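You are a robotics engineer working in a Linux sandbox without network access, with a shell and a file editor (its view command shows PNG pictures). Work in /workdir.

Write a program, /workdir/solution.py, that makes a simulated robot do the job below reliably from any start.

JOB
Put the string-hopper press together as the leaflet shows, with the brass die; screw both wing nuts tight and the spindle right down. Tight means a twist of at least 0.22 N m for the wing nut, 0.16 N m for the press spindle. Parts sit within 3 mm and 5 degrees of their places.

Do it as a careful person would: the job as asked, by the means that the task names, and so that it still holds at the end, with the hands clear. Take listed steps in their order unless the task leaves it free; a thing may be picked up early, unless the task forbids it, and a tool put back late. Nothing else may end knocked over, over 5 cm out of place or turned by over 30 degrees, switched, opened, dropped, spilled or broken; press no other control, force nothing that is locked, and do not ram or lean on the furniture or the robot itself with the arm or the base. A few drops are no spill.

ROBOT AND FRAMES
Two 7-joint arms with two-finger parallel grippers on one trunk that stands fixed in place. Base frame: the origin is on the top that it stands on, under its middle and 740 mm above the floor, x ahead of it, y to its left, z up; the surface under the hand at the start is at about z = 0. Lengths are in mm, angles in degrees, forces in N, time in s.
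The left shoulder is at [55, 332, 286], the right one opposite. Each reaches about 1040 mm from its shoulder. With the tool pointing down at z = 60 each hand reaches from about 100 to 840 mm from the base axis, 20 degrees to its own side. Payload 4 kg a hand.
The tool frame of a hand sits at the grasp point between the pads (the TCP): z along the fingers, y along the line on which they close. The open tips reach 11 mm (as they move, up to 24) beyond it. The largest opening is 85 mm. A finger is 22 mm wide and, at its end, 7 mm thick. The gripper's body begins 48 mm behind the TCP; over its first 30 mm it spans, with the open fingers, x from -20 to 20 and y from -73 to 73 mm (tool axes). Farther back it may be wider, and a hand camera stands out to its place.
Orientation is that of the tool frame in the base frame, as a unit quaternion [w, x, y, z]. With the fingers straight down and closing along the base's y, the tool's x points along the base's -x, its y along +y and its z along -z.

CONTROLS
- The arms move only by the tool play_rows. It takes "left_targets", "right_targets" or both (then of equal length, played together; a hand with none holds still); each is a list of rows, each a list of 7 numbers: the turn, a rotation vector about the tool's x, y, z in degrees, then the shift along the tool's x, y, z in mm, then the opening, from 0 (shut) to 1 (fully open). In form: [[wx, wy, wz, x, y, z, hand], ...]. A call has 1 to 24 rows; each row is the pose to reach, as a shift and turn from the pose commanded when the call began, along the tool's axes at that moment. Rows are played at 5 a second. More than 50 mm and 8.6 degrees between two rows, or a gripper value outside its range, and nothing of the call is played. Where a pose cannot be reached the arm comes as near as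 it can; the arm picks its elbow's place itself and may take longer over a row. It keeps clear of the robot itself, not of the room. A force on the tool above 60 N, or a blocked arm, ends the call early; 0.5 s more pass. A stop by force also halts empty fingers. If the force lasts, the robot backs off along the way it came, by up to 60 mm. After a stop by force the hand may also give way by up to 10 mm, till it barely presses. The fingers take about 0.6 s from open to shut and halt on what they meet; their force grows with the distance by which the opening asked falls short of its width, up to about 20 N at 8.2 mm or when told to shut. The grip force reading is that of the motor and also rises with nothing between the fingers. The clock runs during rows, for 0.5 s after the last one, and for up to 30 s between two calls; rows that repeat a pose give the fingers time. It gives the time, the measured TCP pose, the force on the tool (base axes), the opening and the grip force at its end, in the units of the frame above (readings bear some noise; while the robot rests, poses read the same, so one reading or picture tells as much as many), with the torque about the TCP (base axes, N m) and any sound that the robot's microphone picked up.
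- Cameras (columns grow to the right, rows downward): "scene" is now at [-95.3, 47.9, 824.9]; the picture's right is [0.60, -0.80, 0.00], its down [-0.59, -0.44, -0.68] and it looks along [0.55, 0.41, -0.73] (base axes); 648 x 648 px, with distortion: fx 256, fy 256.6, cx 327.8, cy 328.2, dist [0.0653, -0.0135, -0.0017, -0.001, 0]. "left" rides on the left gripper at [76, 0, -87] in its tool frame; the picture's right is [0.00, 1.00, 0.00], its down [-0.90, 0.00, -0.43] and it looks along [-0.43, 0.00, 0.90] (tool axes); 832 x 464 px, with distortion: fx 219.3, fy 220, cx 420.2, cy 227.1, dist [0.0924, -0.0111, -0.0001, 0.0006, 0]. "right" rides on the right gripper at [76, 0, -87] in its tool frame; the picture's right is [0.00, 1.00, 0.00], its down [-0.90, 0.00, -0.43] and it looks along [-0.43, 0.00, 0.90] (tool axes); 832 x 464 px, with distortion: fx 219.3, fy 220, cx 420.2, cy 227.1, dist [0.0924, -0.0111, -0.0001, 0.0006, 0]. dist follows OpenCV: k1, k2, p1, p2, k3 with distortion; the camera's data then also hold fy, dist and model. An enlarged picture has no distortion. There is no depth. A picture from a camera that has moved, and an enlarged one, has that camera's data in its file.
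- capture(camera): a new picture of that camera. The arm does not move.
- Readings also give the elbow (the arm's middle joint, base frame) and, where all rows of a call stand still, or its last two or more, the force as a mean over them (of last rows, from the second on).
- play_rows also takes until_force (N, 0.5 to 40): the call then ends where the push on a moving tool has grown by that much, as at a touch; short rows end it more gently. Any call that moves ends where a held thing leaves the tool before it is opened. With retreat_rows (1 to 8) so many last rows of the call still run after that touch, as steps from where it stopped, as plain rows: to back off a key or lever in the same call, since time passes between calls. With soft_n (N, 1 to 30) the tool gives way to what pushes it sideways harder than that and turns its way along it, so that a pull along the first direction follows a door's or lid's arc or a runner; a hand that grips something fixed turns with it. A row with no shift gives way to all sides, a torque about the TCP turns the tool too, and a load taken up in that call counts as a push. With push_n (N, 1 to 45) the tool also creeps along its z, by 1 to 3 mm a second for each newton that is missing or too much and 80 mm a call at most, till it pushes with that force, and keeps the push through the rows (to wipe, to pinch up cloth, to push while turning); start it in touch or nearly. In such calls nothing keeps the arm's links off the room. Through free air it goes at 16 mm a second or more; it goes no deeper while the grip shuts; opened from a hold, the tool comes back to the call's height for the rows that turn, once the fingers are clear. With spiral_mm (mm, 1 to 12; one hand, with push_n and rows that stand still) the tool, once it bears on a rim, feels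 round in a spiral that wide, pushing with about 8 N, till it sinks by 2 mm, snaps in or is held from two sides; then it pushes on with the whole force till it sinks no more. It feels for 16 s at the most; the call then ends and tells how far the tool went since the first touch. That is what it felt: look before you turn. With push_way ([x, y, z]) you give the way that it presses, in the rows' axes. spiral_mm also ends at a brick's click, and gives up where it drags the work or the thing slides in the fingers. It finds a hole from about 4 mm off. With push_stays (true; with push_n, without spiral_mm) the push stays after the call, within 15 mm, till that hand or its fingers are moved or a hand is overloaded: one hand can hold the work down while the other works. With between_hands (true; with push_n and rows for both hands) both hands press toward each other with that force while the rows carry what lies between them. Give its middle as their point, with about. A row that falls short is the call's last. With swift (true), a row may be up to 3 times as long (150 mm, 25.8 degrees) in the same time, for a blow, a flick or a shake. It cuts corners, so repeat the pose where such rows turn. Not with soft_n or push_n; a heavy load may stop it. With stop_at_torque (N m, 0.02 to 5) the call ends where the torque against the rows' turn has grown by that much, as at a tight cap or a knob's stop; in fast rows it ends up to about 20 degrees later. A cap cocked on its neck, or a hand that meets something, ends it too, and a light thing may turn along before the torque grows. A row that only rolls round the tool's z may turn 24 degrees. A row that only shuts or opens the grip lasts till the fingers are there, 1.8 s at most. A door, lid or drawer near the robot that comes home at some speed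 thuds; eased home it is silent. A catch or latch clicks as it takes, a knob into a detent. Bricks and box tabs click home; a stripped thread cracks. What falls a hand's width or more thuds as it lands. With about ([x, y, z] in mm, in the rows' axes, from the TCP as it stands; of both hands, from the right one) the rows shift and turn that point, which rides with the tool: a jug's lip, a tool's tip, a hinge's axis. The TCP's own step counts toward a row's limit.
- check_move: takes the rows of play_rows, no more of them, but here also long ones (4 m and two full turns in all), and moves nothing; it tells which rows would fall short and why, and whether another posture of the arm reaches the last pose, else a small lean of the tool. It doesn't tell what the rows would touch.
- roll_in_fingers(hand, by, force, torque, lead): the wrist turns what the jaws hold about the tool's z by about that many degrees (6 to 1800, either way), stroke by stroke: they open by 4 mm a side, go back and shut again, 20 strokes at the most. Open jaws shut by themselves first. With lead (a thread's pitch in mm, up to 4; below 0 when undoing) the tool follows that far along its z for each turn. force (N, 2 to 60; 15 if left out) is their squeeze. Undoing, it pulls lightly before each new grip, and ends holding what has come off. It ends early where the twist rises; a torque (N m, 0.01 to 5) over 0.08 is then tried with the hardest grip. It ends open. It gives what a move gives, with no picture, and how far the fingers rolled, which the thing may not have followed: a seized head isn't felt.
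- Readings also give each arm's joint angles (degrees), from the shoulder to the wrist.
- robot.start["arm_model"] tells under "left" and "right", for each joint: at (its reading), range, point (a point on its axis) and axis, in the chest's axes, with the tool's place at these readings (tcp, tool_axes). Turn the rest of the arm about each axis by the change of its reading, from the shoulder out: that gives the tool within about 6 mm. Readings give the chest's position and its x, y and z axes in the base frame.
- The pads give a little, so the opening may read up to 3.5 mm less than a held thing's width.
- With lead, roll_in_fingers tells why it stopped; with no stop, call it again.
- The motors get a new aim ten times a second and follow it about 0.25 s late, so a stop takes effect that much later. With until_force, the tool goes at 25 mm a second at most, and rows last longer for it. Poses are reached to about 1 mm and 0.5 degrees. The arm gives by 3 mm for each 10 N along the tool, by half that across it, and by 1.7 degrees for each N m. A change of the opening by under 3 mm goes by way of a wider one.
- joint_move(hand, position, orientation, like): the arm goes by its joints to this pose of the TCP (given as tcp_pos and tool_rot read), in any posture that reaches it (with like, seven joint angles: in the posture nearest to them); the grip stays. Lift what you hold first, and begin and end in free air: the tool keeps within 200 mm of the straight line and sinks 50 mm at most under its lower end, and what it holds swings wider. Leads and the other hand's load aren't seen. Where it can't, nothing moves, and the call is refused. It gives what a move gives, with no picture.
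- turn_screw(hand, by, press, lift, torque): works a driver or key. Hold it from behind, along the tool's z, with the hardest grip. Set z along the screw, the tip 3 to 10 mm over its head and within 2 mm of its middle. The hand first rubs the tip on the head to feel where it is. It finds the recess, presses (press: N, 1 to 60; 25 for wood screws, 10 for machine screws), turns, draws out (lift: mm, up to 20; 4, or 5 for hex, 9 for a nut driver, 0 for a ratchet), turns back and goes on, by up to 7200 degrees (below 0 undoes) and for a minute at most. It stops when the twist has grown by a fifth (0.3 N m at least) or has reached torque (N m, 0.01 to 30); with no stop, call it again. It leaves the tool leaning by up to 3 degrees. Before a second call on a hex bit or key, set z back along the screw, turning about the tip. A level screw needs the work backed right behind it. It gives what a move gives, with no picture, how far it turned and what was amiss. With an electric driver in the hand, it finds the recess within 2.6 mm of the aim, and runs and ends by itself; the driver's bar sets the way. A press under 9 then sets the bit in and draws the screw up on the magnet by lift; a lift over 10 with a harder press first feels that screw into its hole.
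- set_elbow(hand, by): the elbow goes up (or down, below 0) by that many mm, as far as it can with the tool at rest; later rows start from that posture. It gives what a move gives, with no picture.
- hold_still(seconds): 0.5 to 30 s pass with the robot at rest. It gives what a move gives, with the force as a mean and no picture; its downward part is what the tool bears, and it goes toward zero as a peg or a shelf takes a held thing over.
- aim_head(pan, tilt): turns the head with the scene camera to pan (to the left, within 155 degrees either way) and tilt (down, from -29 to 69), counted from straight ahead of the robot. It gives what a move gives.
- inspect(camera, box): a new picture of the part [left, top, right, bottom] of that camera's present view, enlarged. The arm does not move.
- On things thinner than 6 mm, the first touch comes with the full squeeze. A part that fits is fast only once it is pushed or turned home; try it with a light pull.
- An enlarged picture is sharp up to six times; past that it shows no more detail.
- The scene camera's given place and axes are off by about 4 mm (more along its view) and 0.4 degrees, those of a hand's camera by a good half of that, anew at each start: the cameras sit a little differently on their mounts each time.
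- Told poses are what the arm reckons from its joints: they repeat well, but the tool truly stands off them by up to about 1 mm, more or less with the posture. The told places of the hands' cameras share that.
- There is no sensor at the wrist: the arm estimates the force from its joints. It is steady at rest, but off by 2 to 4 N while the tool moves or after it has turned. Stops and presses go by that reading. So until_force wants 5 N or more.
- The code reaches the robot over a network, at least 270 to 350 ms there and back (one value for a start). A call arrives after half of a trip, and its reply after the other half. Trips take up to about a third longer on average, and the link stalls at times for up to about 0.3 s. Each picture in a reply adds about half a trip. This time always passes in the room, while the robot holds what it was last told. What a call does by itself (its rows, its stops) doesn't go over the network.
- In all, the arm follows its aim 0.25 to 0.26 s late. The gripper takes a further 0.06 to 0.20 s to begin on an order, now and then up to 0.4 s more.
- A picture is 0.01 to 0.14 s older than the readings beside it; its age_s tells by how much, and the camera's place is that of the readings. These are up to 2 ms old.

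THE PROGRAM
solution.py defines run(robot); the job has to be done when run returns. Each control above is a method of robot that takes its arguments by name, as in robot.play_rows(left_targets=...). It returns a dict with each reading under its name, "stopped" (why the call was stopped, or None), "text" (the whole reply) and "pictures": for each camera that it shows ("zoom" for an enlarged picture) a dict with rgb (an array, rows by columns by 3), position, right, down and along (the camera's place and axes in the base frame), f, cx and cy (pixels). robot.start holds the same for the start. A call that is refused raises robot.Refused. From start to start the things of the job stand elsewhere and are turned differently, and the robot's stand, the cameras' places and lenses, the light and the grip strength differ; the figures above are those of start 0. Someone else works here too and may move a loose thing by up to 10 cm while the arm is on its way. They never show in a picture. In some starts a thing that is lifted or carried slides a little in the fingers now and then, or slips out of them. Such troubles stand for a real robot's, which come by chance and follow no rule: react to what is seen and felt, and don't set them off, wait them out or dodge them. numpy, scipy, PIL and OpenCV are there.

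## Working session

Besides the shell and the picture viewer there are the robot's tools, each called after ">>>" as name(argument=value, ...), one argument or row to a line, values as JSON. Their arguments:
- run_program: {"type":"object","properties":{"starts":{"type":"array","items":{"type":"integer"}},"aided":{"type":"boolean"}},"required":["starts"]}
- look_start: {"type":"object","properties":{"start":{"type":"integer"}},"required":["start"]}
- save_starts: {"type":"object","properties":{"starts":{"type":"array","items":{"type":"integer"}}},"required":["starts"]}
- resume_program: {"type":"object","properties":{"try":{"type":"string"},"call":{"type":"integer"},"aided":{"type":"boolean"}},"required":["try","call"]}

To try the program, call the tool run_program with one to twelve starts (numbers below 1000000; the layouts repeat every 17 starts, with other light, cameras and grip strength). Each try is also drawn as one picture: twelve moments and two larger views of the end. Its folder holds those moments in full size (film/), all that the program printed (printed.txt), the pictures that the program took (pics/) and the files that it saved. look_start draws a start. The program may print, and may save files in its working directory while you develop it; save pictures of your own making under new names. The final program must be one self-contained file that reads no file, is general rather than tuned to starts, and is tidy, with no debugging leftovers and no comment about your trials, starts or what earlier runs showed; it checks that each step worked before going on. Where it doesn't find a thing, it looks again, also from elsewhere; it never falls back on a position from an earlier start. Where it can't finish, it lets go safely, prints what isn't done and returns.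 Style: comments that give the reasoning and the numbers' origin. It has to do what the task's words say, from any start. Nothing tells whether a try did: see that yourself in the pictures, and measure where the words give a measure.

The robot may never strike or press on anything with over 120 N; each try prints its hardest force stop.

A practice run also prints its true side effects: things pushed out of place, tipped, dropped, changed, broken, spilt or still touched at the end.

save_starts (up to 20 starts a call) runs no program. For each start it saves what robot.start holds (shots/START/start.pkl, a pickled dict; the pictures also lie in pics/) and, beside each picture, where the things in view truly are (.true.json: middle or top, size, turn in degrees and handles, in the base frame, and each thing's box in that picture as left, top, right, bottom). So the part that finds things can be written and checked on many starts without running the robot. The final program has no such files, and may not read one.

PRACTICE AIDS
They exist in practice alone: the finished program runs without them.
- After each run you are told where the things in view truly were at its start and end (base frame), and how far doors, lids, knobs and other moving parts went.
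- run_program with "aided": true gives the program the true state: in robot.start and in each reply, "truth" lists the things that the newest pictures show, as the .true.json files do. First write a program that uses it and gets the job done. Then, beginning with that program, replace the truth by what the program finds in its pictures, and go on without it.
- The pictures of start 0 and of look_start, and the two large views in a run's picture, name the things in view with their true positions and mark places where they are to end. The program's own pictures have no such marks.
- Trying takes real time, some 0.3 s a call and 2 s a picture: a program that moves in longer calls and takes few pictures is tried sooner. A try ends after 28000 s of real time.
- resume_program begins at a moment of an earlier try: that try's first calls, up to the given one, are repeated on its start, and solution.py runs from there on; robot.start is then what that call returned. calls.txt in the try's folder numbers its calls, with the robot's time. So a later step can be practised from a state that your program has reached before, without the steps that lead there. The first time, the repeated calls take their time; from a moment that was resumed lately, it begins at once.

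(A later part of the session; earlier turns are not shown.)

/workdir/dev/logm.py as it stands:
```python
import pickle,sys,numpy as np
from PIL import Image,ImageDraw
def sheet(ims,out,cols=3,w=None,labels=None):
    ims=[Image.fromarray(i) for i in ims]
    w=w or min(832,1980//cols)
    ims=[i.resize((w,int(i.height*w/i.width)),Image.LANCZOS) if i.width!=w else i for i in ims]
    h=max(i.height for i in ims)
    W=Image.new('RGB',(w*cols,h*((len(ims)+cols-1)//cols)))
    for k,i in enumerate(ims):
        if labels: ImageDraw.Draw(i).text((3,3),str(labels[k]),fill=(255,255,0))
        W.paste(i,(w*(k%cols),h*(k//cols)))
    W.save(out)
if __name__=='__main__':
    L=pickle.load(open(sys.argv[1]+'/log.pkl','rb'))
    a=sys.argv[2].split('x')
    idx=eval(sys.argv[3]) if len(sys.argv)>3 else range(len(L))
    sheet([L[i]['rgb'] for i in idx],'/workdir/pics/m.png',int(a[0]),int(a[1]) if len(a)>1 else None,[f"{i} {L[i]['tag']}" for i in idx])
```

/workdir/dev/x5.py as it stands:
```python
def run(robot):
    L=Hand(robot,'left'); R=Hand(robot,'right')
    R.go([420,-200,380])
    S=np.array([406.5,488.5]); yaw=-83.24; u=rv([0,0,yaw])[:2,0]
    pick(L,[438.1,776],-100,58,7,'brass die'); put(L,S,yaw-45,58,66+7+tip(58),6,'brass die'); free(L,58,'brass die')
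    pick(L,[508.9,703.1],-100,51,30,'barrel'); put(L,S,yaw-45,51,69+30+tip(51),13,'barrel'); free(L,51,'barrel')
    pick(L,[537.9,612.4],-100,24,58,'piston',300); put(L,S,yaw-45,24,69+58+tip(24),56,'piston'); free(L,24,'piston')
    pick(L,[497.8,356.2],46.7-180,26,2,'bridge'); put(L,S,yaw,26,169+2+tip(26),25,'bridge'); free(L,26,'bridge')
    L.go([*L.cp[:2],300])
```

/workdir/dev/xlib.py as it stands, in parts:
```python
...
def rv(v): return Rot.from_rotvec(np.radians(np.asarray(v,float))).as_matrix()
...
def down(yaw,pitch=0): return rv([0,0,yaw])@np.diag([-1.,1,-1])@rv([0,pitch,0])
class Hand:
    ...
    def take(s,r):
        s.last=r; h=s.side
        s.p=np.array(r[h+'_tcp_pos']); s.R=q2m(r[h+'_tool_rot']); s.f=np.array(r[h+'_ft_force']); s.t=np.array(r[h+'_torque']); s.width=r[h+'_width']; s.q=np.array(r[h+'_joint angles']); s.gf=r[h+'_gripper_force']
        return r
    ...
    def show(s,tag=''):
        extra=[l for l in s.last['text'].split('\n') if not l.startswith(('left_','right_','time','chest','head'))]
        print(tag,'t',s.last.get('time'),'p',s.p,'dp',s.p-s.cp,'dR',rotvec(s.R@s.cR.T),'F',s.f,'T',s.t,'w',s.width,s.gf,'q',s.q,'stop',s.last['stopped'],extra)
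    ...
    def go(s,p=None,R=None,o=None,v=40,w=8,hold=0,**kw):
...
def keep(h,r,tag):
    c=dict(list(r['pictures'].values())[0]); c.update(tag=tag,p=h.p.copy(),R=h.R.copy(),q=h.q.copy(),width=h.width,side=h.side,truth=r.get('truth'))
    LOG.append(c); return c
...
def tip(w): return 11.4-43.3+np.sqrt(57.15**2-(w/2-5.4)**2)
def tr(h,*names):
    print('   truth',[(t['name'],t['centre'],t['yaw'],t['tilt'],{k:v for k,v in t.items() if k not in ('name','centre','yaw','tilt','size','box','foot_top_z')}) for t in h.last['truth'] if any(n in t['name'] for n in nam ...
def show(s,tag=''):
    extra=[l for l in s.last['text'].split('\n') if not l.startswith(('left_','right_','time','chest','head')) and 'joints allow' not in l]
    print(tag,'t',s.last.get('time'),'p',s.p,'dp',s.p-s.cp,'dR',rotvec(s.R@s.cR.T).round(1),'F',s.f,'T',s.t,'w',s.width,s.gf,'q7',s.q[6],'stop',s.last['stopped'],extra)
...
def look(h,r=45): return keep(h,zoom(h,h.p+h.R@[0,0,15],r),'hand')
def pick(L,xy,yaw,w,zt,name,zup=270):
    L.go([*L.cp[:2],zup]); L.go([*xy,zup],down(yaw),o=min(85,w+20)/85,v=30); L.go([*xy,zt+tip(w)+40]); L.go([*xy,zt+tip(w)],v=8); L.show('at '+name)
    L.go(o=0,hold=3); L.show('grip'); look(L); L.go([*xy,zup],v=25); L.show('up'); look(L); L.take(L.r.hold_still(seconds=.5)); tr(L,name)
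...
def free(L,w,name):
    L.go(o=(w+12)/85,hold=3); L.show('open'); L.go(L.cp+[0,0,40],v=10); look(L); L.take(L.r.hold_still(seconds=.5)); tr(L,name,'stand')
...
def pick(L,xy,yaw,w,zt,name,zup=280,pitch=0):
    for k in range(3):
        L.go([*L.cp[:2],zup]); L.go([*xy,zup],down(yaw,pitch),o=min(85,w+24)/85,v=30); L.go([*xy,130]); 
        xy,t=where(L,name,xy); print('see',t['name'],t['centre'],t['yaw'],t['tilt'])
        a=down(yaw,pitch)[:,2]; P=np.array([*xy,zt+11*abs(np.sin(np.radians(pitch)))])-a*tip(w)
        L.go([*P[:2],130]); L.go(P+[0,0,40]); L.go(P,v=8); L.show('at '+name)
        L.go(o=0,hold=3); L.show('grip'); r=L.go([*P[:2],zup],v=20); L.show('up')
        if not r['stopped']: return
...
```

```bash
cd /workdir; cat runs/009_start2/printed.txt | cut -c1-290 | head -50
```

```text
see brass die [438.0, 776.0, 8.0] 157.0 0
at brass die t 14.3 p [437.1 776.3  27. ] dp [-1.    0.3  -0.15] dR [-0.1  0.1  0. ] F [ 1.6  1.1 -2.6] T [-0.04  0.18  0.04] w 82.5 0.0 q7 -24.3 stop None []
grip t 16.3 p [437.4 776.5  27.5] dp [-0.7   0.5   0.35] dR [0.  0.2 0. ] F [ 1.8  0.3 -2.4] T [0.22 0.15 0.08] w 57.4 22.6 q7 -24.3 stop None []
up t 19.7 p [437.1 775.7 279.9] dp [-1.  -0.3 -0.1] dR [-0.1  0.1  0. ] F [ 1.8  0.9 -3. ] T [-0.07  0.22 -0.13] w 57.4 22.7 q7 -26.1 stop None []
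over t 27.1 p [406.3 488.9 102.9] dp [-0.2   0.4  -0.25] dR [ 0.1  0.3 -0.1] F [ 0.6  0.2 -3.9] T [ 0.21  0.06 -0.16] w 57.4 22.7 q7 -27.7 stop None []
over2 t 28.1 p [406.3 488.9 103. ] dp [-0.4   0.8  -0.15] dR [ 0.1  0.3 -0.1] F [ 0.5  0.2 -3.2] T [ 0.21  0.06 -0.14] w 57.4 23.1 q7 -27.7 stop None []
down t 30.6 p [406.7 488.5  93.1] dp [0. 0. 0.] dR [0. 0. 0.] F [1.3 0.8 0.8] T [-0.33  0.26  0.05] w 57.4 23.1 q7 -27.8 stop stopped in row 7 (left hand): the force on the tool changed by as much as was asked; the commanded pose now lies on the row's line, as far along as the tool got ["s
   truth [('press stand', [407.0, 489.0, 97.0], -83.0, 0, {}), ('brass die', [407.0, 488.0, 74.0], 129.0, 0, {})]
open t 32.4 p [406.8 488.5  93. ] dp [ 0.1  0.  -0.1] dR [0. 0. 0.] F [ 2.6  1.2 -0.3] T [-0.4   0.44  0.13] w 70.3 0.1 q7 -27.8 stop None []
   truth [('press stand', [407.0, 489.0, 97.0], -83.0, 0, {}), ('brass die', [407.0, 488.0, 74.0], 129.0, 0, {})]
see press barrel [509.0, 703.0, 28.0] 13.0 0
at barrel t 46.9 p [508.9 702.9  50.8] dp [ 0.  -0.2 -0.8] dR [-0.2 -0.3 -0.1] F [0.3 0.8 0.6] T [-0.23  0.03 -0.03] w 75.6 0.1 q7 -34.5 stop None []
grip t 48.9 p [508.3 702.9  51.8] dp [-0.6 -0.2  0.2] dR [-0.2 -0.1  0. ] F [ 1.   0.9 -0.5] T [-0.2   0.1  -0.05] w 50.9 22.9 q7 -34.6 stop None []
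up t 51.8 p [508.6 703.4 230.6] dp [0. 0. 0.] dR [0. 0. 0.] F [0.6 0.5 2.3] T [-0.15  0.   -0.04] w 0.0 15.7 q7 -35.7 stop stopped in row 11 (left hand): the held thing left the tool; the commanded pose is now the measured one ['stopped in row 11 (left hand): the held thing left the tool; 
see press barrel [601.0, 693.0, 28.0] 15.0 0
at barrel t 62.4 p [599.2 693.2  50. ] dp [-1.8  0.2 -1.6] dR [ 0.2  0.1 -0.1] F [ 0.5  0.6 -0.6] T [-0.18  0.    0.05] w 75.2 0.0 q7 -41.1 stop None []
grip t 65.1 p [599.2 693.1  50.2] dp [-1.8  0.1 -1.4] dR [ 0.2  0.1 -0.1] F [ 1.   0.6 -0.4] T [-0.11  0.21  0.13] w 50.9 22.8 q7 -41.1 stop None []
up t 68.5 p [599.9 692.4 277.6] dp [-1.1 -0.6 -2.4] dR [ 0.2  0.1 -0.1] F [ 0.6  0.  -1.8] T [-0.04 -0.01  0.06] w 50.9 22.9 q7 -43.4 stop None []
over t 75.6 p [405.8 487.6 135.8] dp [-0.7 -0.9 -1.8] dR [0.1 0.  0. ] F [ 0.6  1.3 -2.4] T [-0.19 -0.01  0.1 ] w 50.9 22.4 q7 -25.9 stop None []
over2 t 76.5 p [406.  489.  136.3] dp [-1.2 -0.4 -1.3] dR [0.1 0.  0. ] F [ 0.   0.9 -2.8] T [-0.12  0.05  0.05] w 50.9 23.0 q7 -25.7 stop None []
down t 79.7 p [406.1 488.8 119.1] dp [0. 0. 0.] dR [0. 0. 0.] F [ 1.2 -1.2 -1.3] T [ 0.2   0.15 -0.03] w 50.9 22.7 q7 -25.6 stop stopped in row 11 (left hand): the force on the tool changed by as much as was asked; the commanded pose now lies on the row's line, as far along as the tool got
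   truth [('press stand', [407.0, 489.0, 97.0], -83.0, 0, {}), ('press barrel', [407.0, 489.0, 97.0], -13.0, 0, {})]
open t 81.5 p [406.5 488.9 119. ] dp [ 0.4  0.1 -0.1] dR [0. 0. 0.] F [ 0.2 -0.1  0.9] T [ 0.02 -0.01  0.01] w 63.5 0.1 q7 -25.6 stop None []
   truth [('press stand', [407.0, 489.0, 97.0], -83.0, 0, {}), ('press barrel', [407.0, 489.0, 97.0], -13.0, 0, {})]
see wooden piston [538.0, 612.0, 36.0] -102.0 0
at piston t 95.7 p [537.9 612.3  81.7] dp [ 0.   -0.1  -1.17] dR [-0.1  0.2 -0.1] F [0.9 0.  0.9] T [-0.16  0.07  0.18] w 48.3 0.0 q7 -43.6 stop None []
grip t 97.7 p [538.  612.5  82.2] dp [ 0.1   0.1  -0.67] dR [-0.1  0.2  0. ] F [1.5 0.3 1.1] T [-0.17  0.19  0.13] w 23.9 22.8 q7 -43.6 stop None []
up t 99.9 p [539.4 612.7 200.8] dp [0. 0. 0.] dR [0. 0. 0.] F [ 0.7 -0.7  2.5] T [ 0.04  0.05 -0.01] w 0.0 17.9 q7 -44.5 stop stopped in row 8 (left hand): the held thing left the tool; the commanded pose is now the measured one ['stopped in row 8 (left hand): the held thing left the tool;
see wooden piston [621.0, 703.0, 18.0] -132.0 100
at piston t 111.8 p [618.8 702.3  78.6] dp [-2.2  -0.7  -4.27] dR [-0.1  0.3 -0.1] F [2.1 0.7 1.8] T [-0.2   0.22  0.15] w 47.5 0.0 q7 -41.9 stop None []
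grip t 114.0 p [618.9 702.4  79.6] dp [-2.1  -0.6  -3.27] dR [-0.1  0.2 -0.1] F [1.1 0.2 1.8] T [ 0.    0.04 -0.02] w 0.0 17.7 q7 -41.9 stop None []
up t 117.0 p [620.  702.8 270.6] dp [ -1.   -0.2 -29.4] dR [ 0.   0.2 -0.1] F [ 1.  -0.1  1. ] T [-0.02  0.14 -0.07] w 0.0 17.8 q7 -45.9 stop None ['left hand out of reach, approached as far as the arm can: row 10 (row 10: joint 4 at its end (1 is at the shoulder); short by 6.0 mm and 0.0 
over t 124.3 p [404.9 487.8 183.4] dp [ -1.6   -0.7  -28.47] dR [0.  0.3 0. ] F [ 2.  -0.2  0.7] T [0.03 0.28 0.02] w 0.0 17.7 q7 -22.9 stop None []
over2 t 125.3 p [406.4 489.  183.6] dp [ -1.7   -0.2  -28.27] dR [0.  0.3 0. ] F [ 0.9 -1.2  0.1] T [ 0.1  -0.03 -0.09] w 0.0 17.8 q7 -22.8 stop None []
down t 133.3 p [406.5 488.1 119.8] dp [ -1.6   -1.1  -28.07] dR [0.  0.3 0. ] F [0.4 0.4 0.3] T [-0.12  0.07  0.06] w 0.0 17.1 q7 -21.2 stop None []
   truth [('press stand', [407.0, 489.0, 97.0], -83.0, 0, {}), ('wooden piston', [621.0, 703.0, 18.0], -132.0, 100, {})]
open t 139.8 p [406.3 488.1 119.6] dp [ -1.8   -1.1  -28.27] dR [0.  0.3 0. ] F [0.5 0.1 0.2] T [-0.05  0.2  -0.03] w 17.1 0.0 q7 -21.2 stop None []
   truth [('press stand', [407.0, 489.0, 97.0], -83.0, 0, {}), ('wooden piston', [621.0, 703.0, 18.0], -132.0, 100, {})]
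see press bridge [498.0, 356.0, 11.0] 47.0 0
at bridge t 153.6 p [495.9 354.9  67.8] dp [0. 0. 0.] dR [0. 0. 0.] F [-1.7  0.3  3.6] T [-0.07  0.1  -0.03] w 31.5 0.0 q7 -39.0 stop stopped in row 6 (left hand): the force on the tool passed its limit at 73 N (the readings are from after the stop); the commanded pose is now the measured 
grip t 155.5 p [496.3 355.   66.8] dp [ 0.4  0.1 -1. ] dR [ 0.  -0.1 -0. ] F [ 0.1 -0.3 -0.9] T [-0.09  0.15 -0.07] w 0.0 19.0 q7 -38.9 stop None ['stops so far: 2, the hardest at 73 N']
up t 158.6 p [497.8 356.4 279.5] dp [ 0.   0.2 -0.5] dR [-0.1 -0.2 -0.1] F [-0.3  0.6 -1.4] T [-0.01 -0.05  0.  ] w 0.0 18.7 q7 -40.5 stop None ['stops so far: 2, the hardest at 73 N']
over t 163.9 p [406.5 488.6 223.3] dp [ 0.    0.1  -1.44] dR [-0.1 -0.2  0.1] F [-0.2  1.4  0.1] T [-0.15 -0.02  0.01] w 0.0 18.7 q7 -65.4 stop None ['stops so far: 2, the hardest at 73 N']
over2 t 164.9 p [406.6 488.5 223.5] dp [ 0.1   0.1  -1.24] dR [-0.1 -0.2  0. ] F [ 0.2  0.  -0.4] T [-0.04  0.07 -0.07] w 0.0 18.4 q7 -65.4 stop None ['stops so far: 2, the hardest at 73 N']
down t 169.2 p [406.3 488.3 190.2] dp [-0.2  -0.1  -1.54] dR [-0.1 -0.2  0.1] F [0.3 0.6 0. ] T [-0.06  0.04  0.21] w 0.0 18.7 q7 -64.1 stop None ['stops so far: 2, the hardest at 73 N']
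   truth [('press stand', [407.0, 489.0, 97.0], -83.0, 0, {}), ('press bridge', [498.0, 356.0, 11.0], 47.0, 0, {})]
open t 171.2 p [406.4 488.4 190.4] dp [-0.1   0.   -1.34] dR [-0.1 -0.2  0.1] F [ 0.6  0.  -0.6] T [0.04 0.2  0.18] w 38.0 0.0 q7 -64.1 stop None ['stops so far: 2, the hardest at 73 N']
   truth [('press stand', [407.0, 489.0, 97.0], -83.0, 0, {}), ('press bridge', [498.0, 356.0, 11.0], 47.0, 0, {})]
```

View /workdir/runs/009_start2/film.png

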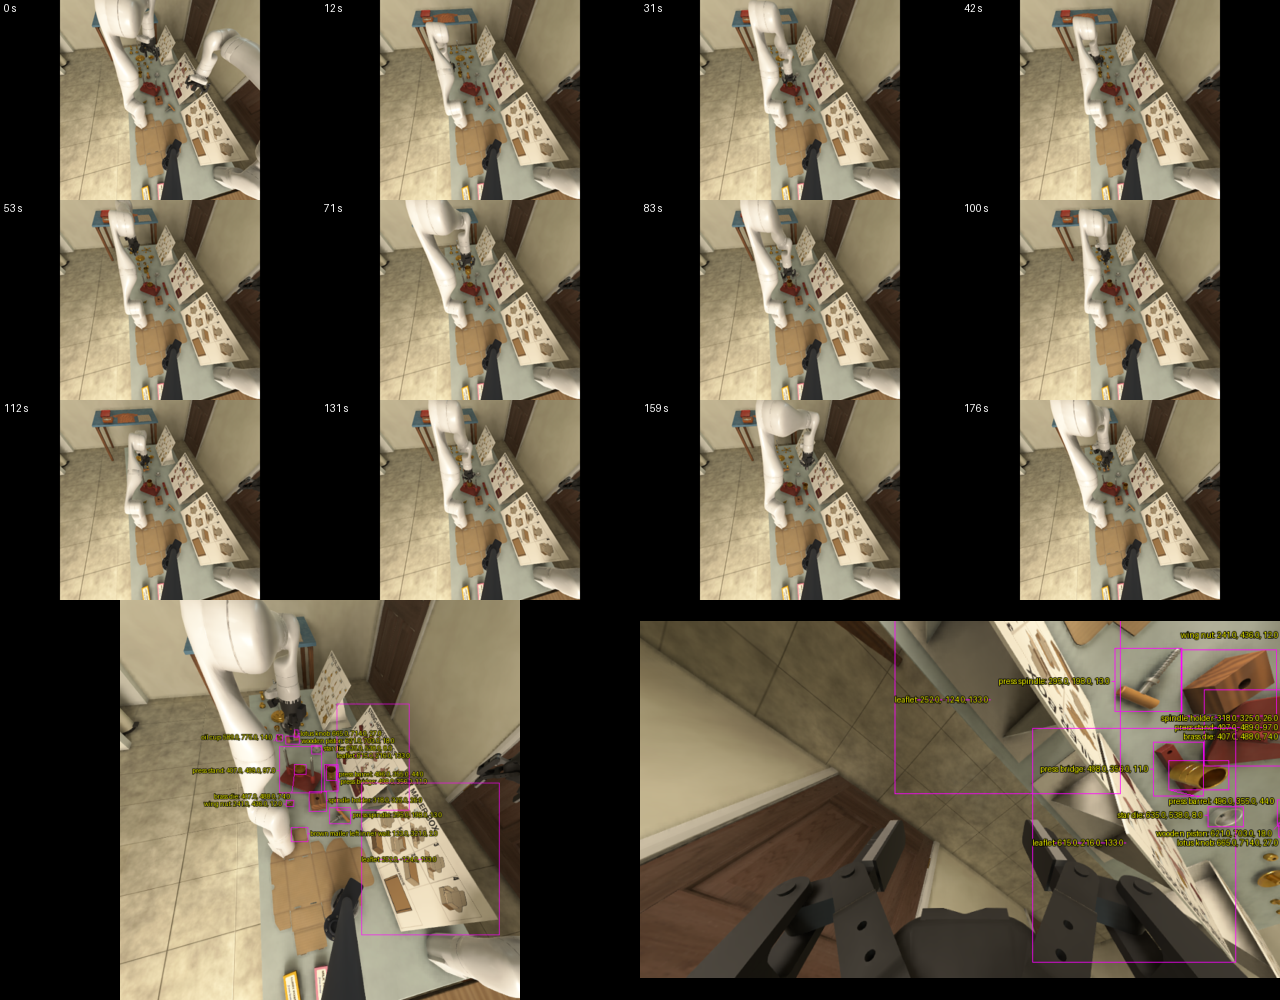

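```bash
cd /workdir/dev && python3 - <<'EOF'
s=open('xlib.py').read()
s=s.replace("print('see',t['name'],t['centre'],t['yaw'],t['tilt'])","print('see',t['name'],t['centre'],t['yaw'],t['tilt']); assert t['tilt']<3")
open('xlib.py','w').write(s)
EOF
cat >> x5.py <<'EOF'
    pick(L,[191.9,514.5],8.8,19,1,'nut',120,pitch=-20)
    P=L.cp.copy(); P[:2]+=[100,150]; L.go(P,v=20); L.go([*P[:2],40],v=20); L.go([*P[:2],22],v=2,until_force=7); L.show('set'); free(L,19,'nut'); L.go([*P[:2],150])
EOF
cat xlib.py x5.py > ../solution.py; python3 -c "
exec(open('xlib.py').read().split('LOG=[]')[0])
print(down(0,-20)[:,2])"
```

```text
[ 0.34  0.   -0.94]
```

>>> run_program(
  starts=[19],
  aided=true,
)

```text
start 19: the program crashed; ended at 150 s after 79 calls; force stops 2, the hardest at 64 N; side effects: none; picture: runs/010_start19/film.png
truly, at the start (base frame, mm): press stand middle [407.0, 489.0, 97.0], turned -83.0 degrees; brass die middle [438.0, 776.0, 8.0], turned 157.0 degrees; press barrel middle [509.0, 703.0, 28.0], turned 13.0 degrees; wooden piston middle [538.0, 612.0, 36.0], turned -102.0 degrees; press bridge middle [498.0, 356.0, 11.0], turned 47.0 degrees; wing nut middle [192.0, 515.0, 12.0], turned 9.0 degrees; wing nut middle [241.0, 436.0, 12.0], turned 157.0 degrees; press spindle middle [295.0, 198.0, 13.0], turned 69.0 degrees; leaflet middle [252.0, -122.0, 133.0], turned -136.0 degrees; spindle holder middle [318.0, 325.0, 26.0], turned -135.0 degrees; brown mailer tuck flap middle [166.0, 4.0, 2.0], turned to -0.0 degrees (shut 90.0, open 0.0); brown mailer left lid wing middle [184.0, 137.0, 2.0], turned to 0.0 degrees (shut 90.0, open 0.0); leaflet middle [615.0, 216.0, 133.0], turned -136.0 degrees; star die middle [626.0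, 548.0, 8.0], turned 45.0 degrees; brown mailer lid middle [108.0, 62.0, 2.0], turned to -0.0 degrees (shut 90.0, open 0.0); brown mailer left back ear middle [129.0, 206.0, 2.0], turned to 0.0 degrees (shut 90.0, open 0.0)
truly, at the end (base frame, mm): 
truly, parts that move: brown mailer tuck flap turns from 90 (shut) to 0 (open) degrees: -0 at the start, -0 to -0 on the way, -0 at the end; brown mailer left lid wing turns from 90 (shut) to 0 (open) degrees: 0 at the start, 0 to 0 on the way, 0 at the end; brown mailer lid turns from 90 (shut) to 0 (open) degrees: -0 at the start, -0 to -0 on the way, -0 at the end; brown mailer left back ear turns from 90 (shut) to 0 (open) degrees: 0 at the start, 0 to 0 on the way, 0 at the end; brown mailer left inner wall turns from 90 (shut) to 0 (open) degrees: 0 at the start, 0 to 0 on the way, 0 at the end; brown mailer left wall top turns from 90 (shut) to 0 (open) degrees: 0 at the start, 0 to 0 on the way, 0 at the end; brown mailer left outer wall turns from 90 (shut) to 0 (open) degrees: -0 at the start, -0 to -0 on the way, -0 at the end; brown mailer left front ear turns from 90 (shut) to 0 (open) degrees: -0 at the start, -0 to -0 on the way, -0 at the end
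ne []
   truth [('press stand', [407.0, 489.0, 97.0], -83.0, 0, {}), ('wooden piston', [407.0, 489.0, 105.0], -130.0, 0, {})]
see press bridge [498.0, 356.0, 11.0] 47.0 0
at bridge t 115.1 p [496.6 356.4  24.9] dp [-1.2   0.2  -1.84] dR [0.4 0.2 0.1] F [ 0.4  1.1 -0.6] T [-0.22 -0.01 -0.09] w 49.8 0.0 q7 -37.2 stop None []
grip t 117.2 p [497.  356.3  25.4] dp [-0.8   0.1  -1.34] dR [ 0.2  0.1 -0.2] F [ 1.3  0.8 -1.1] T [-0.23 -0.07 -0.02] w 25.8 27.6 q7 -36.8 stop None []
up t 120.6 p [497.2 355.6 278.5] dp [-0.6 -0.6 -1.5] dR [ 0.4  0.3 -0.3] F [ 0.3  1.  -5.7] T [-0.23 -0.01 -0.15] w 25.8 27.5 q7 -40.2 stop None []
over t 126.2 p [406.6 488.4 224.4] dp [ 0.1  -0.1  -0.34] dR [ 0.4  0.4 -0.4] F [ 0.   0.3 -4.3] T [-0.23  0.11 -0.15] w 25.8 27.4 q7 -64.9 stop None []
over2 t 127.2 p [406.7 488.5 224.6] dp [ 0.3  -0.1  -0.14] dR [ 0.4  0.3 -0.4] F [-0.1  0.1 -4.2] T [-0.22  0.09 -0.13] w 25.8 28.2 q7 -64.9 stop None []
down t 131.8 p [406.4 488.4 194.6] dp [0. 0. 0.] dR [0. 0. 0.] F [-0.9  1.  -2.2] T [-0.17 -0.32 -0.04] w 25.8 28.3 q7 -63.5 stop stopped in row 17 (left hand): the force on the tool changed by as much as was asked; the commanded pose now lies on the row's line, as far along as the tool got ["stopped in row 17 (left hand): the force on the tool changed by as much as was asked; the commanded pose now lies on the row's line, as far along as the tool got"]
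   truth [('press stand', [407.0, 489.0, 97.0], -83.0, 0, {}), ('press bridge', [407.0, 489.0, 180.0], 96.0, 0, {})]
open t 133.7 p [406.5 488.4 194.5] dp [ 0.1  0.  -0.1] dR [ 0.1 -0.1 -0. ] F [-0.6  0.8  0.8] T [-0.07 -0.16 -0.02] w 37.6 0.0 q7 -63.5 stop None []
   truth [('press stand', [407.0, 489.0, 97.0], -83.0, 0, {}), ('press bridge', [407.0, 489.0, 180.0], 96.0, 0, {})]
Traceback (most recent call last):
  File "solution.py", line 106, in run
    pick(L,[191.9,514.5],8.8,19,1,'nut',120,pitch=-20)
    ~~~~^^^^^^^^^^^^^^^^^^^^^^^^^^^^^^^^^^^^^^^^^^^^^^
  File "solution.py", line 88, in pick
    xy,t=where(L,name,xy); print('see',t['name'],t['centre'],t['yaw'],t['tilt']); assert t['tilt']<3
         ~~~~~^^^^^^^^^^^
  File "solution.py", line 81, in where
    t=min(ts,key=lambda t:np.linalg.norm(np.array(t['centre'][:2])-near))
ValueError: min() iterable argument is empty
```

```bash
cd /workdir; cat runs/010_start19/printed.txt | cut -c1-230 | head -36; tail -12 runs/010_start19/calls.txt | cut -c1-400
```

```text
see brass die [438.0, 776.0, 8.0] 157.0 0
at brass die t 13.8 p [437.8 775.5  26.8] dp [-0.3  -0.5  -0.35] dR [-0.2  0.  -0.1] F [ 1.2  2.  -1.5] T [-0.27  0.17  0.06] w 82.5 0.2 q7 -15.7 stop None []
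grip t 15.8 p [438.2 775.8  27.5] dp [ 0.1  -0.2   0.35] dR [-0.1 -0.1 -0.1] F [ 1.   1.8 -1.5] T [-0.33  0.1   0.06] w 57.4 27.6 q7 -15.7 stop None []
up t 19.4 p [437.5 775.7 280. ] dp [-0.6 -0.3  0. ] dR [-0.2  0.  -0.1] F [ 0.8  2.1 -2.2] T [-0.2   0.01 -0.02] w 57.4 27.8 q7 -21.2 stop None []
over t 26.6 p [406.3 488.4 102.8] dp [-0.2  -0.1  -0.35] dR [-0.1  0.2  0.2] F [-0.2  3.6 -2.5] T [-0.36 -0.08  0.07] w 57.4 27.3 q7 -18.4 stop None []
over2 t 27.6 p [406.5 488.5 103.1] dp [-0.2  -0.1  -0.05] dR [-0.1  0.2  0.2] F [-0.3  3.7 -2.6] T [-0.38 -0.11  0.07] w 57.4 27.7 q7 -18.4 stop None []
down t 30.1 p [406.2 488.4  93.4] dp [0. 0. 0.] dR [0. 0. 0.] F [-0.2 -0.4  0.5] T [ 0.04  0.08 -0.04] w 57.4 27.6 q7 -17.6 stop stopped in row 7 (left hand): the force on the tool changed by as much as was asked; the commanded po
   truth [('press stand', [407.0, 489.0, 97.0], -83.0, 0, {}), ('brass die', [407.0, 489.0, 74.0], 130.0, 0, {})]
open t 32.2 p [406.3 488.4  93.4] dp [0.1 0.  0. ] dR [0. 0. 0.] F [ 0.4 -0.4  0.4] T [ 0.01  0.08 -0.07] w 70.3 0.1 q7 -17.7 stop None []
   truth [('press stand', [407.0, 489.0, 97.0], -83.0, 0, {}), ('brass die', [407.0, 489.0, 74.0], 130.0, 0, {})]
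see press barrel [509.0, 703.0, 28.0] 13.0 0
at barrel t 46.5 p [510.  702.9  51.8] dp [ 1.1 -0.2  0.2] dR [ 0.3 -0.  -0.1] F [ 1.6 -1.  -0.3] T [ 0.1   0.26 -0.1 ] w 75.6 0.0 q7 -27.7 stop None []
grip t 48.5 p [510.1 702.8  51.8] dp [ 1.2 -0.3  0.2] dR [ 0.3 -0.  -0.1] F [ 1.2 -1.  -0.4] T [ 0.14  0.21 -0.15] w 50.9 27.8 q7 -27.7 stop None []
up t 51.8 p [509.9 702.5 280.2] dp [ 1.  -0.6  0.2] dR [ 0.3 -0.  -0.1] F [ 1.4 -1.8 -2.8] T [ 0.18  0.13 -0.02] w 50.9 27.8 q7 -32.1 stop None []
over t 58.6 p [407.1 488.4 137.2] dp [ 0.6 -0.1 -0.4] dR [ 0.1 -0.1 -0.2] F [ 1.5 -1.3 -1.2] T [ 0.12  0.25 -0.05] w 50.9 27.8 q7 -19.6 stop None []
over2 t 59.5 p [407.2 488.4 137.4] dp [ 1.3 -0.2 -0.2] dR [ 0.1 -0.1 -0.2] F [ 1.4 -1.3 -1.4] T [ 0.12  0.25 -0.03] w 50.9 28.0 q7 -19.6 stop None []
down t 62.8 p [406.5 488.9 120.9] dp [0. 0. 0.] dR [0. 0. 0.] F [-0.5 -0.5 -2.2] T [ 0.22 -0.19  0.  ] w 50.9 28.2 q7 -18.8 stop stopped in row 11 (left hand): the force on the tool changed by as much as was asked; the commanded p
   truth [('press stand', [407.0, 489.0, 97.0], -83.0, 0, {}), ('press barrel', [407.0, 489.0, 97.0], -15.0, 0, {})]
open t 64.8 p [406.3 488.8 120.8] dp [-0.2 -0.1 -0.1] dR [ 0.1  0.2 -0.1] F [-0.5 -0.2 -1.3] T [ 0.16 -0.13  0.01] w 63.5 0.1 q7 -18.9 stop None []
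   truth [('press stand', [407.0, 489.0, 97.0], -83.0, 0, {}), ('press barrel', [407.0, 489.0, 97.0], -15.0, 0, {})]
see wooden piston [538.0, 612.0, 36.0] -102.0 0
at piston t 79.1 p [538.3 611.9  82.2] dp [ 0.4  -0.5  -0.67] dR [ 0.3  0.2 -0.2] F [-1.8 -0.5 -0.6] T [ 0.14 -0.31 -0.04] w 48.3 0.1 q7 -37.4 stop None []
grip t 81.1 p [538.4 611.9  82.6] dp [ 0.5  -0.5  -0.27] dR [ 0.3  0.1 -0.2] F [-1.7 -0.5 -0.4] T [ 0.14 -0.3   0.01] w 23.9 27.5 q7 -37.4 stop None []
up t 84.1 p [538.  611.7 299.9] dp [ 0.1 -0.7 -0.1] dR [ 0.3  0.2 -0.2] F [-0.6  0.5 -2.2] T [-0.04 -0.12  0.07] w 23.9 27.4 q7 -41.4 stop None []
over t 90.0 p [407.  488.4 211.7] dp [ 0.5  -0.1  -0.17] dR [-0.2  0.2  0. ] F [ 0.6 -0.2 -0.5] T [0.01 0.03 0.1 ] w 23.9 27.5 q7 -21.9 stop None []
over2 t 91.0 p [406.1 489.  211.9] dp [0.1  0.4  0.03] dR [-0.3  0.   0. ] F [ 0.5 -0.6 -0.7] T [0.08 0.   0.09] w 23.9 28.3 q7 -21.7 stop None []
down t 99.4 p [406.1 488.4 151.5] dp [0. 0. 0.] dR [0. 0. 0.] F [-0.8 -0.4  0.5] T [-0.07 -0.17 -0.06] w 23.9 28.1 q7 -19.7 stop stopped in row 10 (left hand): the force on the tool changed by as much as was asked; the commanded p
   truth [('press stand', [407.0, 489.0, 97.0], -83.0, 0, {}), ('wooden piston', [407.0, 489.0, 105.0], -130.0, 0, {})]
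open t 101.2 p [406.2 488.4 151.4] dp [ 0.1  0.  -0.1] dR [0. 0. 0.] F [-0.7 -0.3 -0.2] T [-0.04 -0.16 -0.08] w 36.9 0.1 q7 -19.7 stop None []
   truth [('press stand', [407.0, 489.0, 97.0], -83.0, 0, {}), ('wooden piston', [407.0, 489.0, 105.0], -130.0, 0, {})]
see press bridge [498.0, 356.0, 11.0] 47.0 0
at bridge t 115.1 p [496.6 356.4  24.9] dp [-1.2   0.2  -1.84] dR [0.4 0.2 0.1] F [ 0.4  1.1 -0.6] T [-0.22 -0.01 -0.09] w 49.8 0.0 q7 -37.2 stop None []
grip t 117.2 p [497.  356.3  25.4] dp [-0.8   0.1  -1.34] dR [ 0.2  0.1 -0.2] F [ 1.3  0.8 -1.1] T [-0.23 -0.07 -0.02] w 25.8 27.6 q7 -36.8 stop None []
up t 120.6 p [497.2 355.6 278.5] dp [-0.6 -0.6 -1.5] dR [ 0.4  0.3 -0.3] F [ 0.3  1.  -5.7] T [-0.23 -0.01 -0.15] w 25.8 27.5 q7 -40.2 stop None []
over t 126.2 p [406.6 488.4 224.4] dp [ 0.1  -0.1  -0.34] dR [ 0.4  0.4 -0.4] F [ 0.   0.3 -4.3] T [-0.23  0.11 -0.15] w 25.8 27.4 q7 -64.9 stop None []
over2 t 127.2 p [406.7 488.5 224.6] dp [ 0.3  -0.1  -0.14] dR [ 0.4  0.3 -0.4] F [-0.1  0.1 -4.2] T [-0.22  0.09 -0.13] w 25.8 28.2 q7 -64.9 stop None []
68 126.2 s play_rows
69 127.2 s play_rows
70 131.8 s play_rows
71 133.7 s play_rows
72 135.3 s play_rows
73 135.6 s inspect
74 137.1 s hold_still
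75 138.3 s play_rows
76 140.7 s play_rows
77 146.3 s play_rows
78 148.0 s play_rows
79 149.3 s hold_still
```

View /workdir/runs/010_start19/film.png

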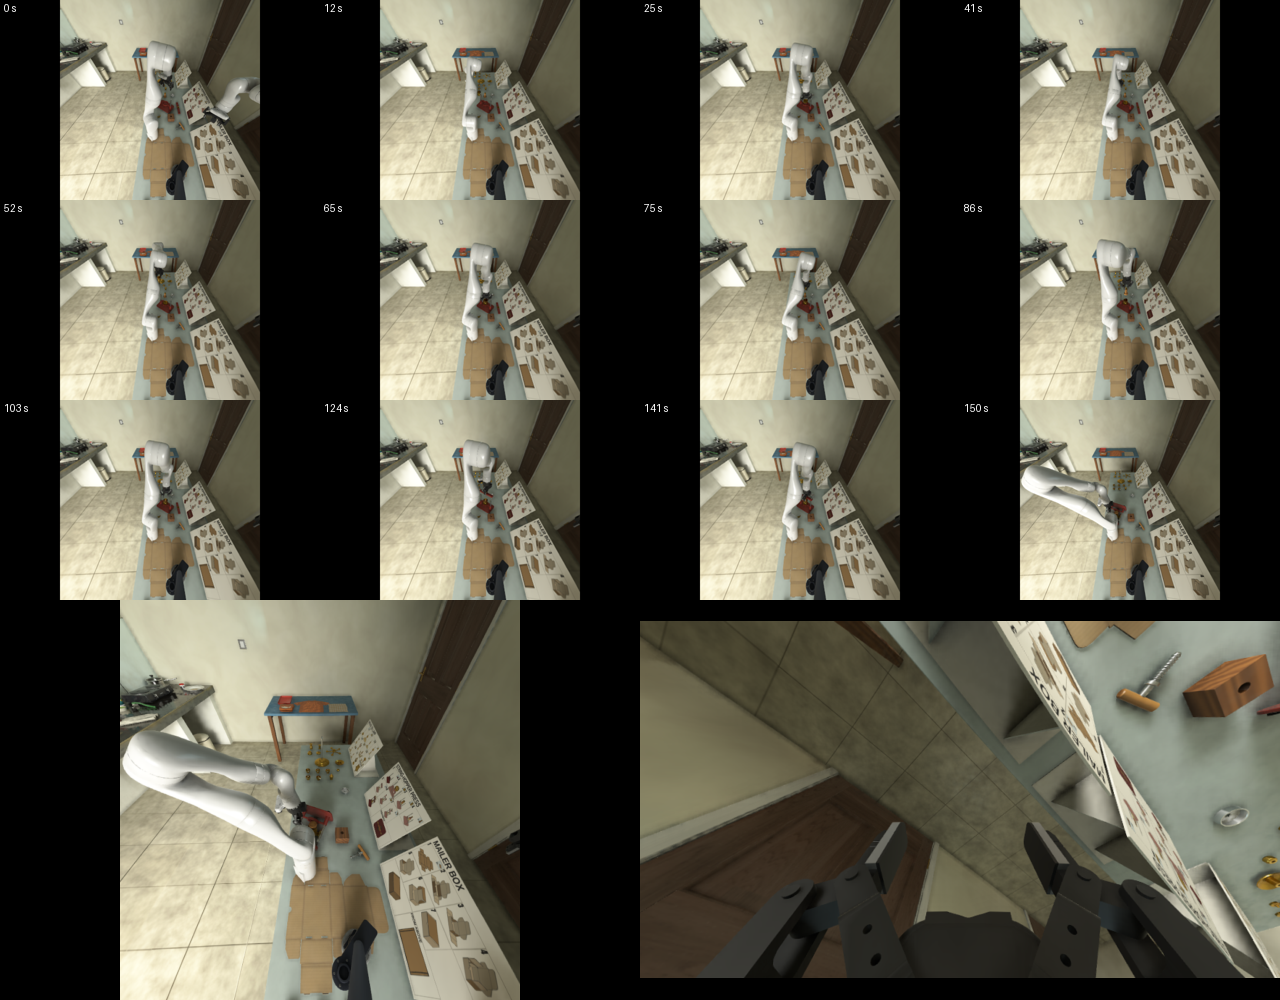

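```bash
cd /workdir/dev && cat > x6.py <<'EOF'
def run(robot):
    L=Hand(robot,'left')
    S=np.array([406.5,488.5]); yaw=-83.24; u=rv([0,0,yaw])[:2,0]
    R=down(-171.2,-20); a=R[:,2]; P=np.array([191.9,514.5,4.6])-a*tip(19)
    L.go([*P[:2],300],R,o=45/85,v=30); L.go([*P[:2],110]); L.show('above'); keep(L,robot.capture(camera='left'),'cap')
    L.go(P+[0,0,25],v=20); L.go(P,v=5); L.show('at'); L.go(o=0,hold=3); L.show('grip'); look(L,30); L.go(P+[0,0,30],v=10); L.show('up'); look(L,30)
    Q=P+[70,160,0]; L.go(Q+[0,0,30],v=20); L.go(Q-[0,0,3],v=3,until_force=6); L.show('set'); free(L,19,'nut')
    N=np.array([261.9,674.5]); L.go([*N,70],down(-171.2),o=40/85); L.go([*N,1+tip(19)],v=6); L.show('at2'); L.go(o=0,hold=3); L.show('grip'); L.go([*N,270],v=20); look(L,30)
    T=S-72*u
    L.go([*T,270],down(-90),v=20); L.go([*T,185+1+tip(19)+14],v=6,hold=1); L.show('over'); look(L,30)
    L.go([*T,185+1+tip(19)],v=1.5,until_force=6); L.show('down'); look(L,30); L.take(robot.hold_still(seconds=.5)); tr(L,'nut','stand')
EOF
cat xlib.py x6.py > ../solution.py
```

```text
(no output)
```

>>> resume_program(
  try="010_start19",
  call=75,
  aided=true,
)

```text
start 19: the program ran to its end; ended at 183 s after 26 calls; force stops 0; side effects: press nut0 is still touched; picture: runs/011_start19/film.png
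truly, at the start (base frame, mm): press stand middle [407.0, 489.0, 97.0], turned -83.0 degrees; brass die middle [438.0, 776.0, 8.0], turned 157.0 degrees; press barrel middle [509.0, 703.0, 28.0], turned 13.0 degrees; wooden piston middle [538.0, 612.0, 36.0], turned -102.0 degrees; press bridge middle [498.0, 356.0, 11.0], turned 47.0 degrees; wing nut middle [192.0, 515.0, 12.0], turned 9.0 degrees; wing nut middle [241.0, 436.0, 12.0], turned 157.0 degrees; press spindle middle [295.0, 198.0, 13.0], turned 69.0 degrees; leaflet middle [252.0, -122.0, 133.0], turned -136.0 degrees; spindle holder middle [318.0, 325.0, 26.0], turned -135.0 degrees; brown mailer tuck flap middle [166.0, 4.0, 2.0], turned to -0.0 degrees (shut 90.0, open 0.0); brown mailer left lid wing middle [184.0, 137.0, 2.0], turned to 0.0 degrees (shut 90.0, open 0.0); leaflet middle [615.0, 216.0, 133.0], turned -136.0 degrees; star die middle [626.0, 548.0, 8.0], turned 45.0 degrees; brown mailer lid middle [108.0, 62.0, 2.0], turned to -0.0 degrees (shut 90.0, open 0.0); brown mailer left back ear middle [129.0, 206.0, 2.0], turned to 0.0 degrees (shut 90.0, open 0.0)
truly, at the end (base frame, mm): press stand middle [407.0, 489.0, 97.0], turned -83.0 degrees; brass die middle [407.0, 489.0, 74.0], turned 130.0 degrees; press barrel middle [407.0, 489.0, 97.0], turned -15.0 degrees; wooden piston middle [406.0, 488.0, 105.0], turned -130.0 degrees; press bridge middle [407.0, 489.0, 180.0], turned 97.0 degrees; wing nut middle [398.0, 560.0, 205.0], turned 87.0 degrees; wing nut middle [241.0, 436.0, 12.0], turned 157.0 degrees; press spindle middle [295.0, 198.0, 13.0], turned 69.0 degrees; star die middle [626.0, 548.0, 8.0], turned 45.0 degrees; spindle holder middle [318.0, 325.0,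 26.0], turned -135.0 degrees; leaflet middle [252.0, -122.0, 133.0], turned -136.0 degrees; lotus knob middle [665.0, 714.0, 27.0], turned 45.0 degrees; leaflet middle [615.0, 216.0, 133.0], turned -136.0 degrees; brown mailer left inner wall middle [123.0, 321.0, 2.0], turned to 0.0 degrees (shut 90.0, open 0.0); oil cup middle [698.0, 785.0, 14.0], turned -150.0 degrees
truly, parts that move: brown mailer tuck flap turns from 90 (shut) to 0 (open) degrees: -0 at the start, -0 to -0 on the way, -0 at the end; brown mailer left lid wing turns from 90 (shut) to 0 (open) degrees: 0 at the start, 0 to 0 on the way, 0 at the end; brown mailer lid turns from 90 (shut) to 0 (open) degrees: -0 at the start, -0 to -0 on the way, -0 at the end; brown mailer left back ear turns from 90 (shut) to 0 (open) degrees: 0 at the start, 0 to 0 on the way, 0 at the end; brown mailer left inner wall turns from 90 (shut) to 0 (open) degrees: 0 at the start, 0 to 0 on the way, 0 at the end; brown mailer left wall top turns from 90 (shut) to 0 (open) degrees: 0 at the start, 0 to 0 on the way, 0 at the end; brown mailer left front ear turns from 90 (shut) to 0 (open) degrees: -0 at the start, -0 to -0 on the way, -0 at the end; brown mailer left outer wall turns from 90 (shut) to 0 (open) degrees: -0 at the start, -0 to -0 on the way, -0 at the end
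above t 143.4 p [200.1 515.5 109.2] dp [-0.28 -0.31 -0.8 ] dR [-0.2  0.3  0.2] F [ 0.3  0.4 -2.6] T [0.13 0.07 0.02] w 44.8 0.2 q7 30.8 stop None []
at t 147.2 p [200.3 514.8  27.8] dp [-0.08 -1.01 -0.39] dR [-0.2  0.2  0.2] F [ 0.6  1.4 -0.5] T [0.02 0.   0.13] w 44.8 0.0 q7 31.5 stop None []
grip t 149.4 p [200.2 514.7  27.8] dp [-0.18 -1.11 -0.39] dR [-0.2  0.2  0.2] F [ 0.4  1.4 -0.4] T [ 0.05 -0.02  0.12] w 18.6 28.0 q7 31.5 stop None []
up t 151.4 p [199.7 514.6  58.5] dp [-0.68 -1.21  0.31] dR [-0.1  0.1  0.2] F [-0.1  0.9 -2. ] T [ 0.3  -0.06  0.01] w 18.6 28.3 q7 31.2 stop None []
set t 157.8 p [269.7 674.7  28. ] dp [0. 0. 0.] dR [0. 0. 0.] F [0.1 1.5 0.7] T [-0.21  0.    0.08] w 18.6 27.7 q7 40.8 stop stopped in row 11 (left hand): the force on the tool changed by as much as was asked; the commanded pose now lies on the row's line, as far along as the tool got ["stopped in row 11 (left hand): the force on the tool changed by as much as was asked; the commanded pose now lies on the row's line, as far along as the tool got"]
open t 159.6 p [269.7 674.8  28. ] dp [0.  0.1 0. ] dR [0. 0. 0.] F [0.  1.4 0.3] T [-0.18  0.01  0.07] w 30.8 0.0 q7 40.8 stop None []
   truth [('press stand', [407.0, 489.0, 97.0], -83.0, 0, {}), ('wing nut', [262.0, 674.0, 12.0], 9.0, 0, {}), ('wing nut', [241.0, 436.0, 12.0], 157.0, 0, {})]
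at2 t 167.1 p [262.  674.2  25.3] dp [ 0.1 -0.3 -0.8] dR [ 0.  -0.1 -0.1] F [1.1 0.2 1.1] T [-0.2   0.16 -0.06] w 39.9 0.1 q7 58.3 stop None []
grip t 169.2 p [262.1 674.3  25.6] dp [ 0.2 -0.2 -0.5] dR [ 0.  -0.2 -0.1] F [0.9 0.4 1. ] T [-0.22  0.12 -0.07] w 18.6 27.6 q7 58.3 stop None []
over t 178.7 p [397.4 559.6 224.9] dp [-0.62 -0.4  -0.2 ] dR [-0.  -0.3 -0.2] F [-0.1 -0.3  0.4] T [-0.12  0.01 -0.05] w 18.6 27.4 q7 -49.9 stop None []
down t 181.3 p [397.5 560.3 218. ] dp [0. 0. 0.] dR [0. 0. 0.] F [ 0.4  1.4 -0.1] T [-0.11  0.02  0.06] w 18.6 27.7 q7 -49.7 stop stopped in row 7 (left hand): the force on the tool changed by as much as was asked; the commanded pose now lies on the row's line, as far along as the tool got ["stopped in row 7 (left hand): the force on the tool changed by as much as was asked; the commanded pose now lies on the row's line, as far along as the tool got"]
   truth [('press stand', [407.0, 489.0, 97.0], -83.0, 0, {}), ('wing nut', [398.0, 560.0, 205.0], 87.0, 0, {}), ('wing nut', [241.0, 436.0, 12.0], 157.0, 0, {})]
```

```bash
cd /workdir; python3 dev/logm.py runs/011_start19 3; tail -5 runs/011_start19/calls.txt
```

```text
97 178.7 s play_rows
98 179.0 s inspect
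99 181.3 s play_rows
100 181.6 s inspect
101 183.2 s hold_still
```

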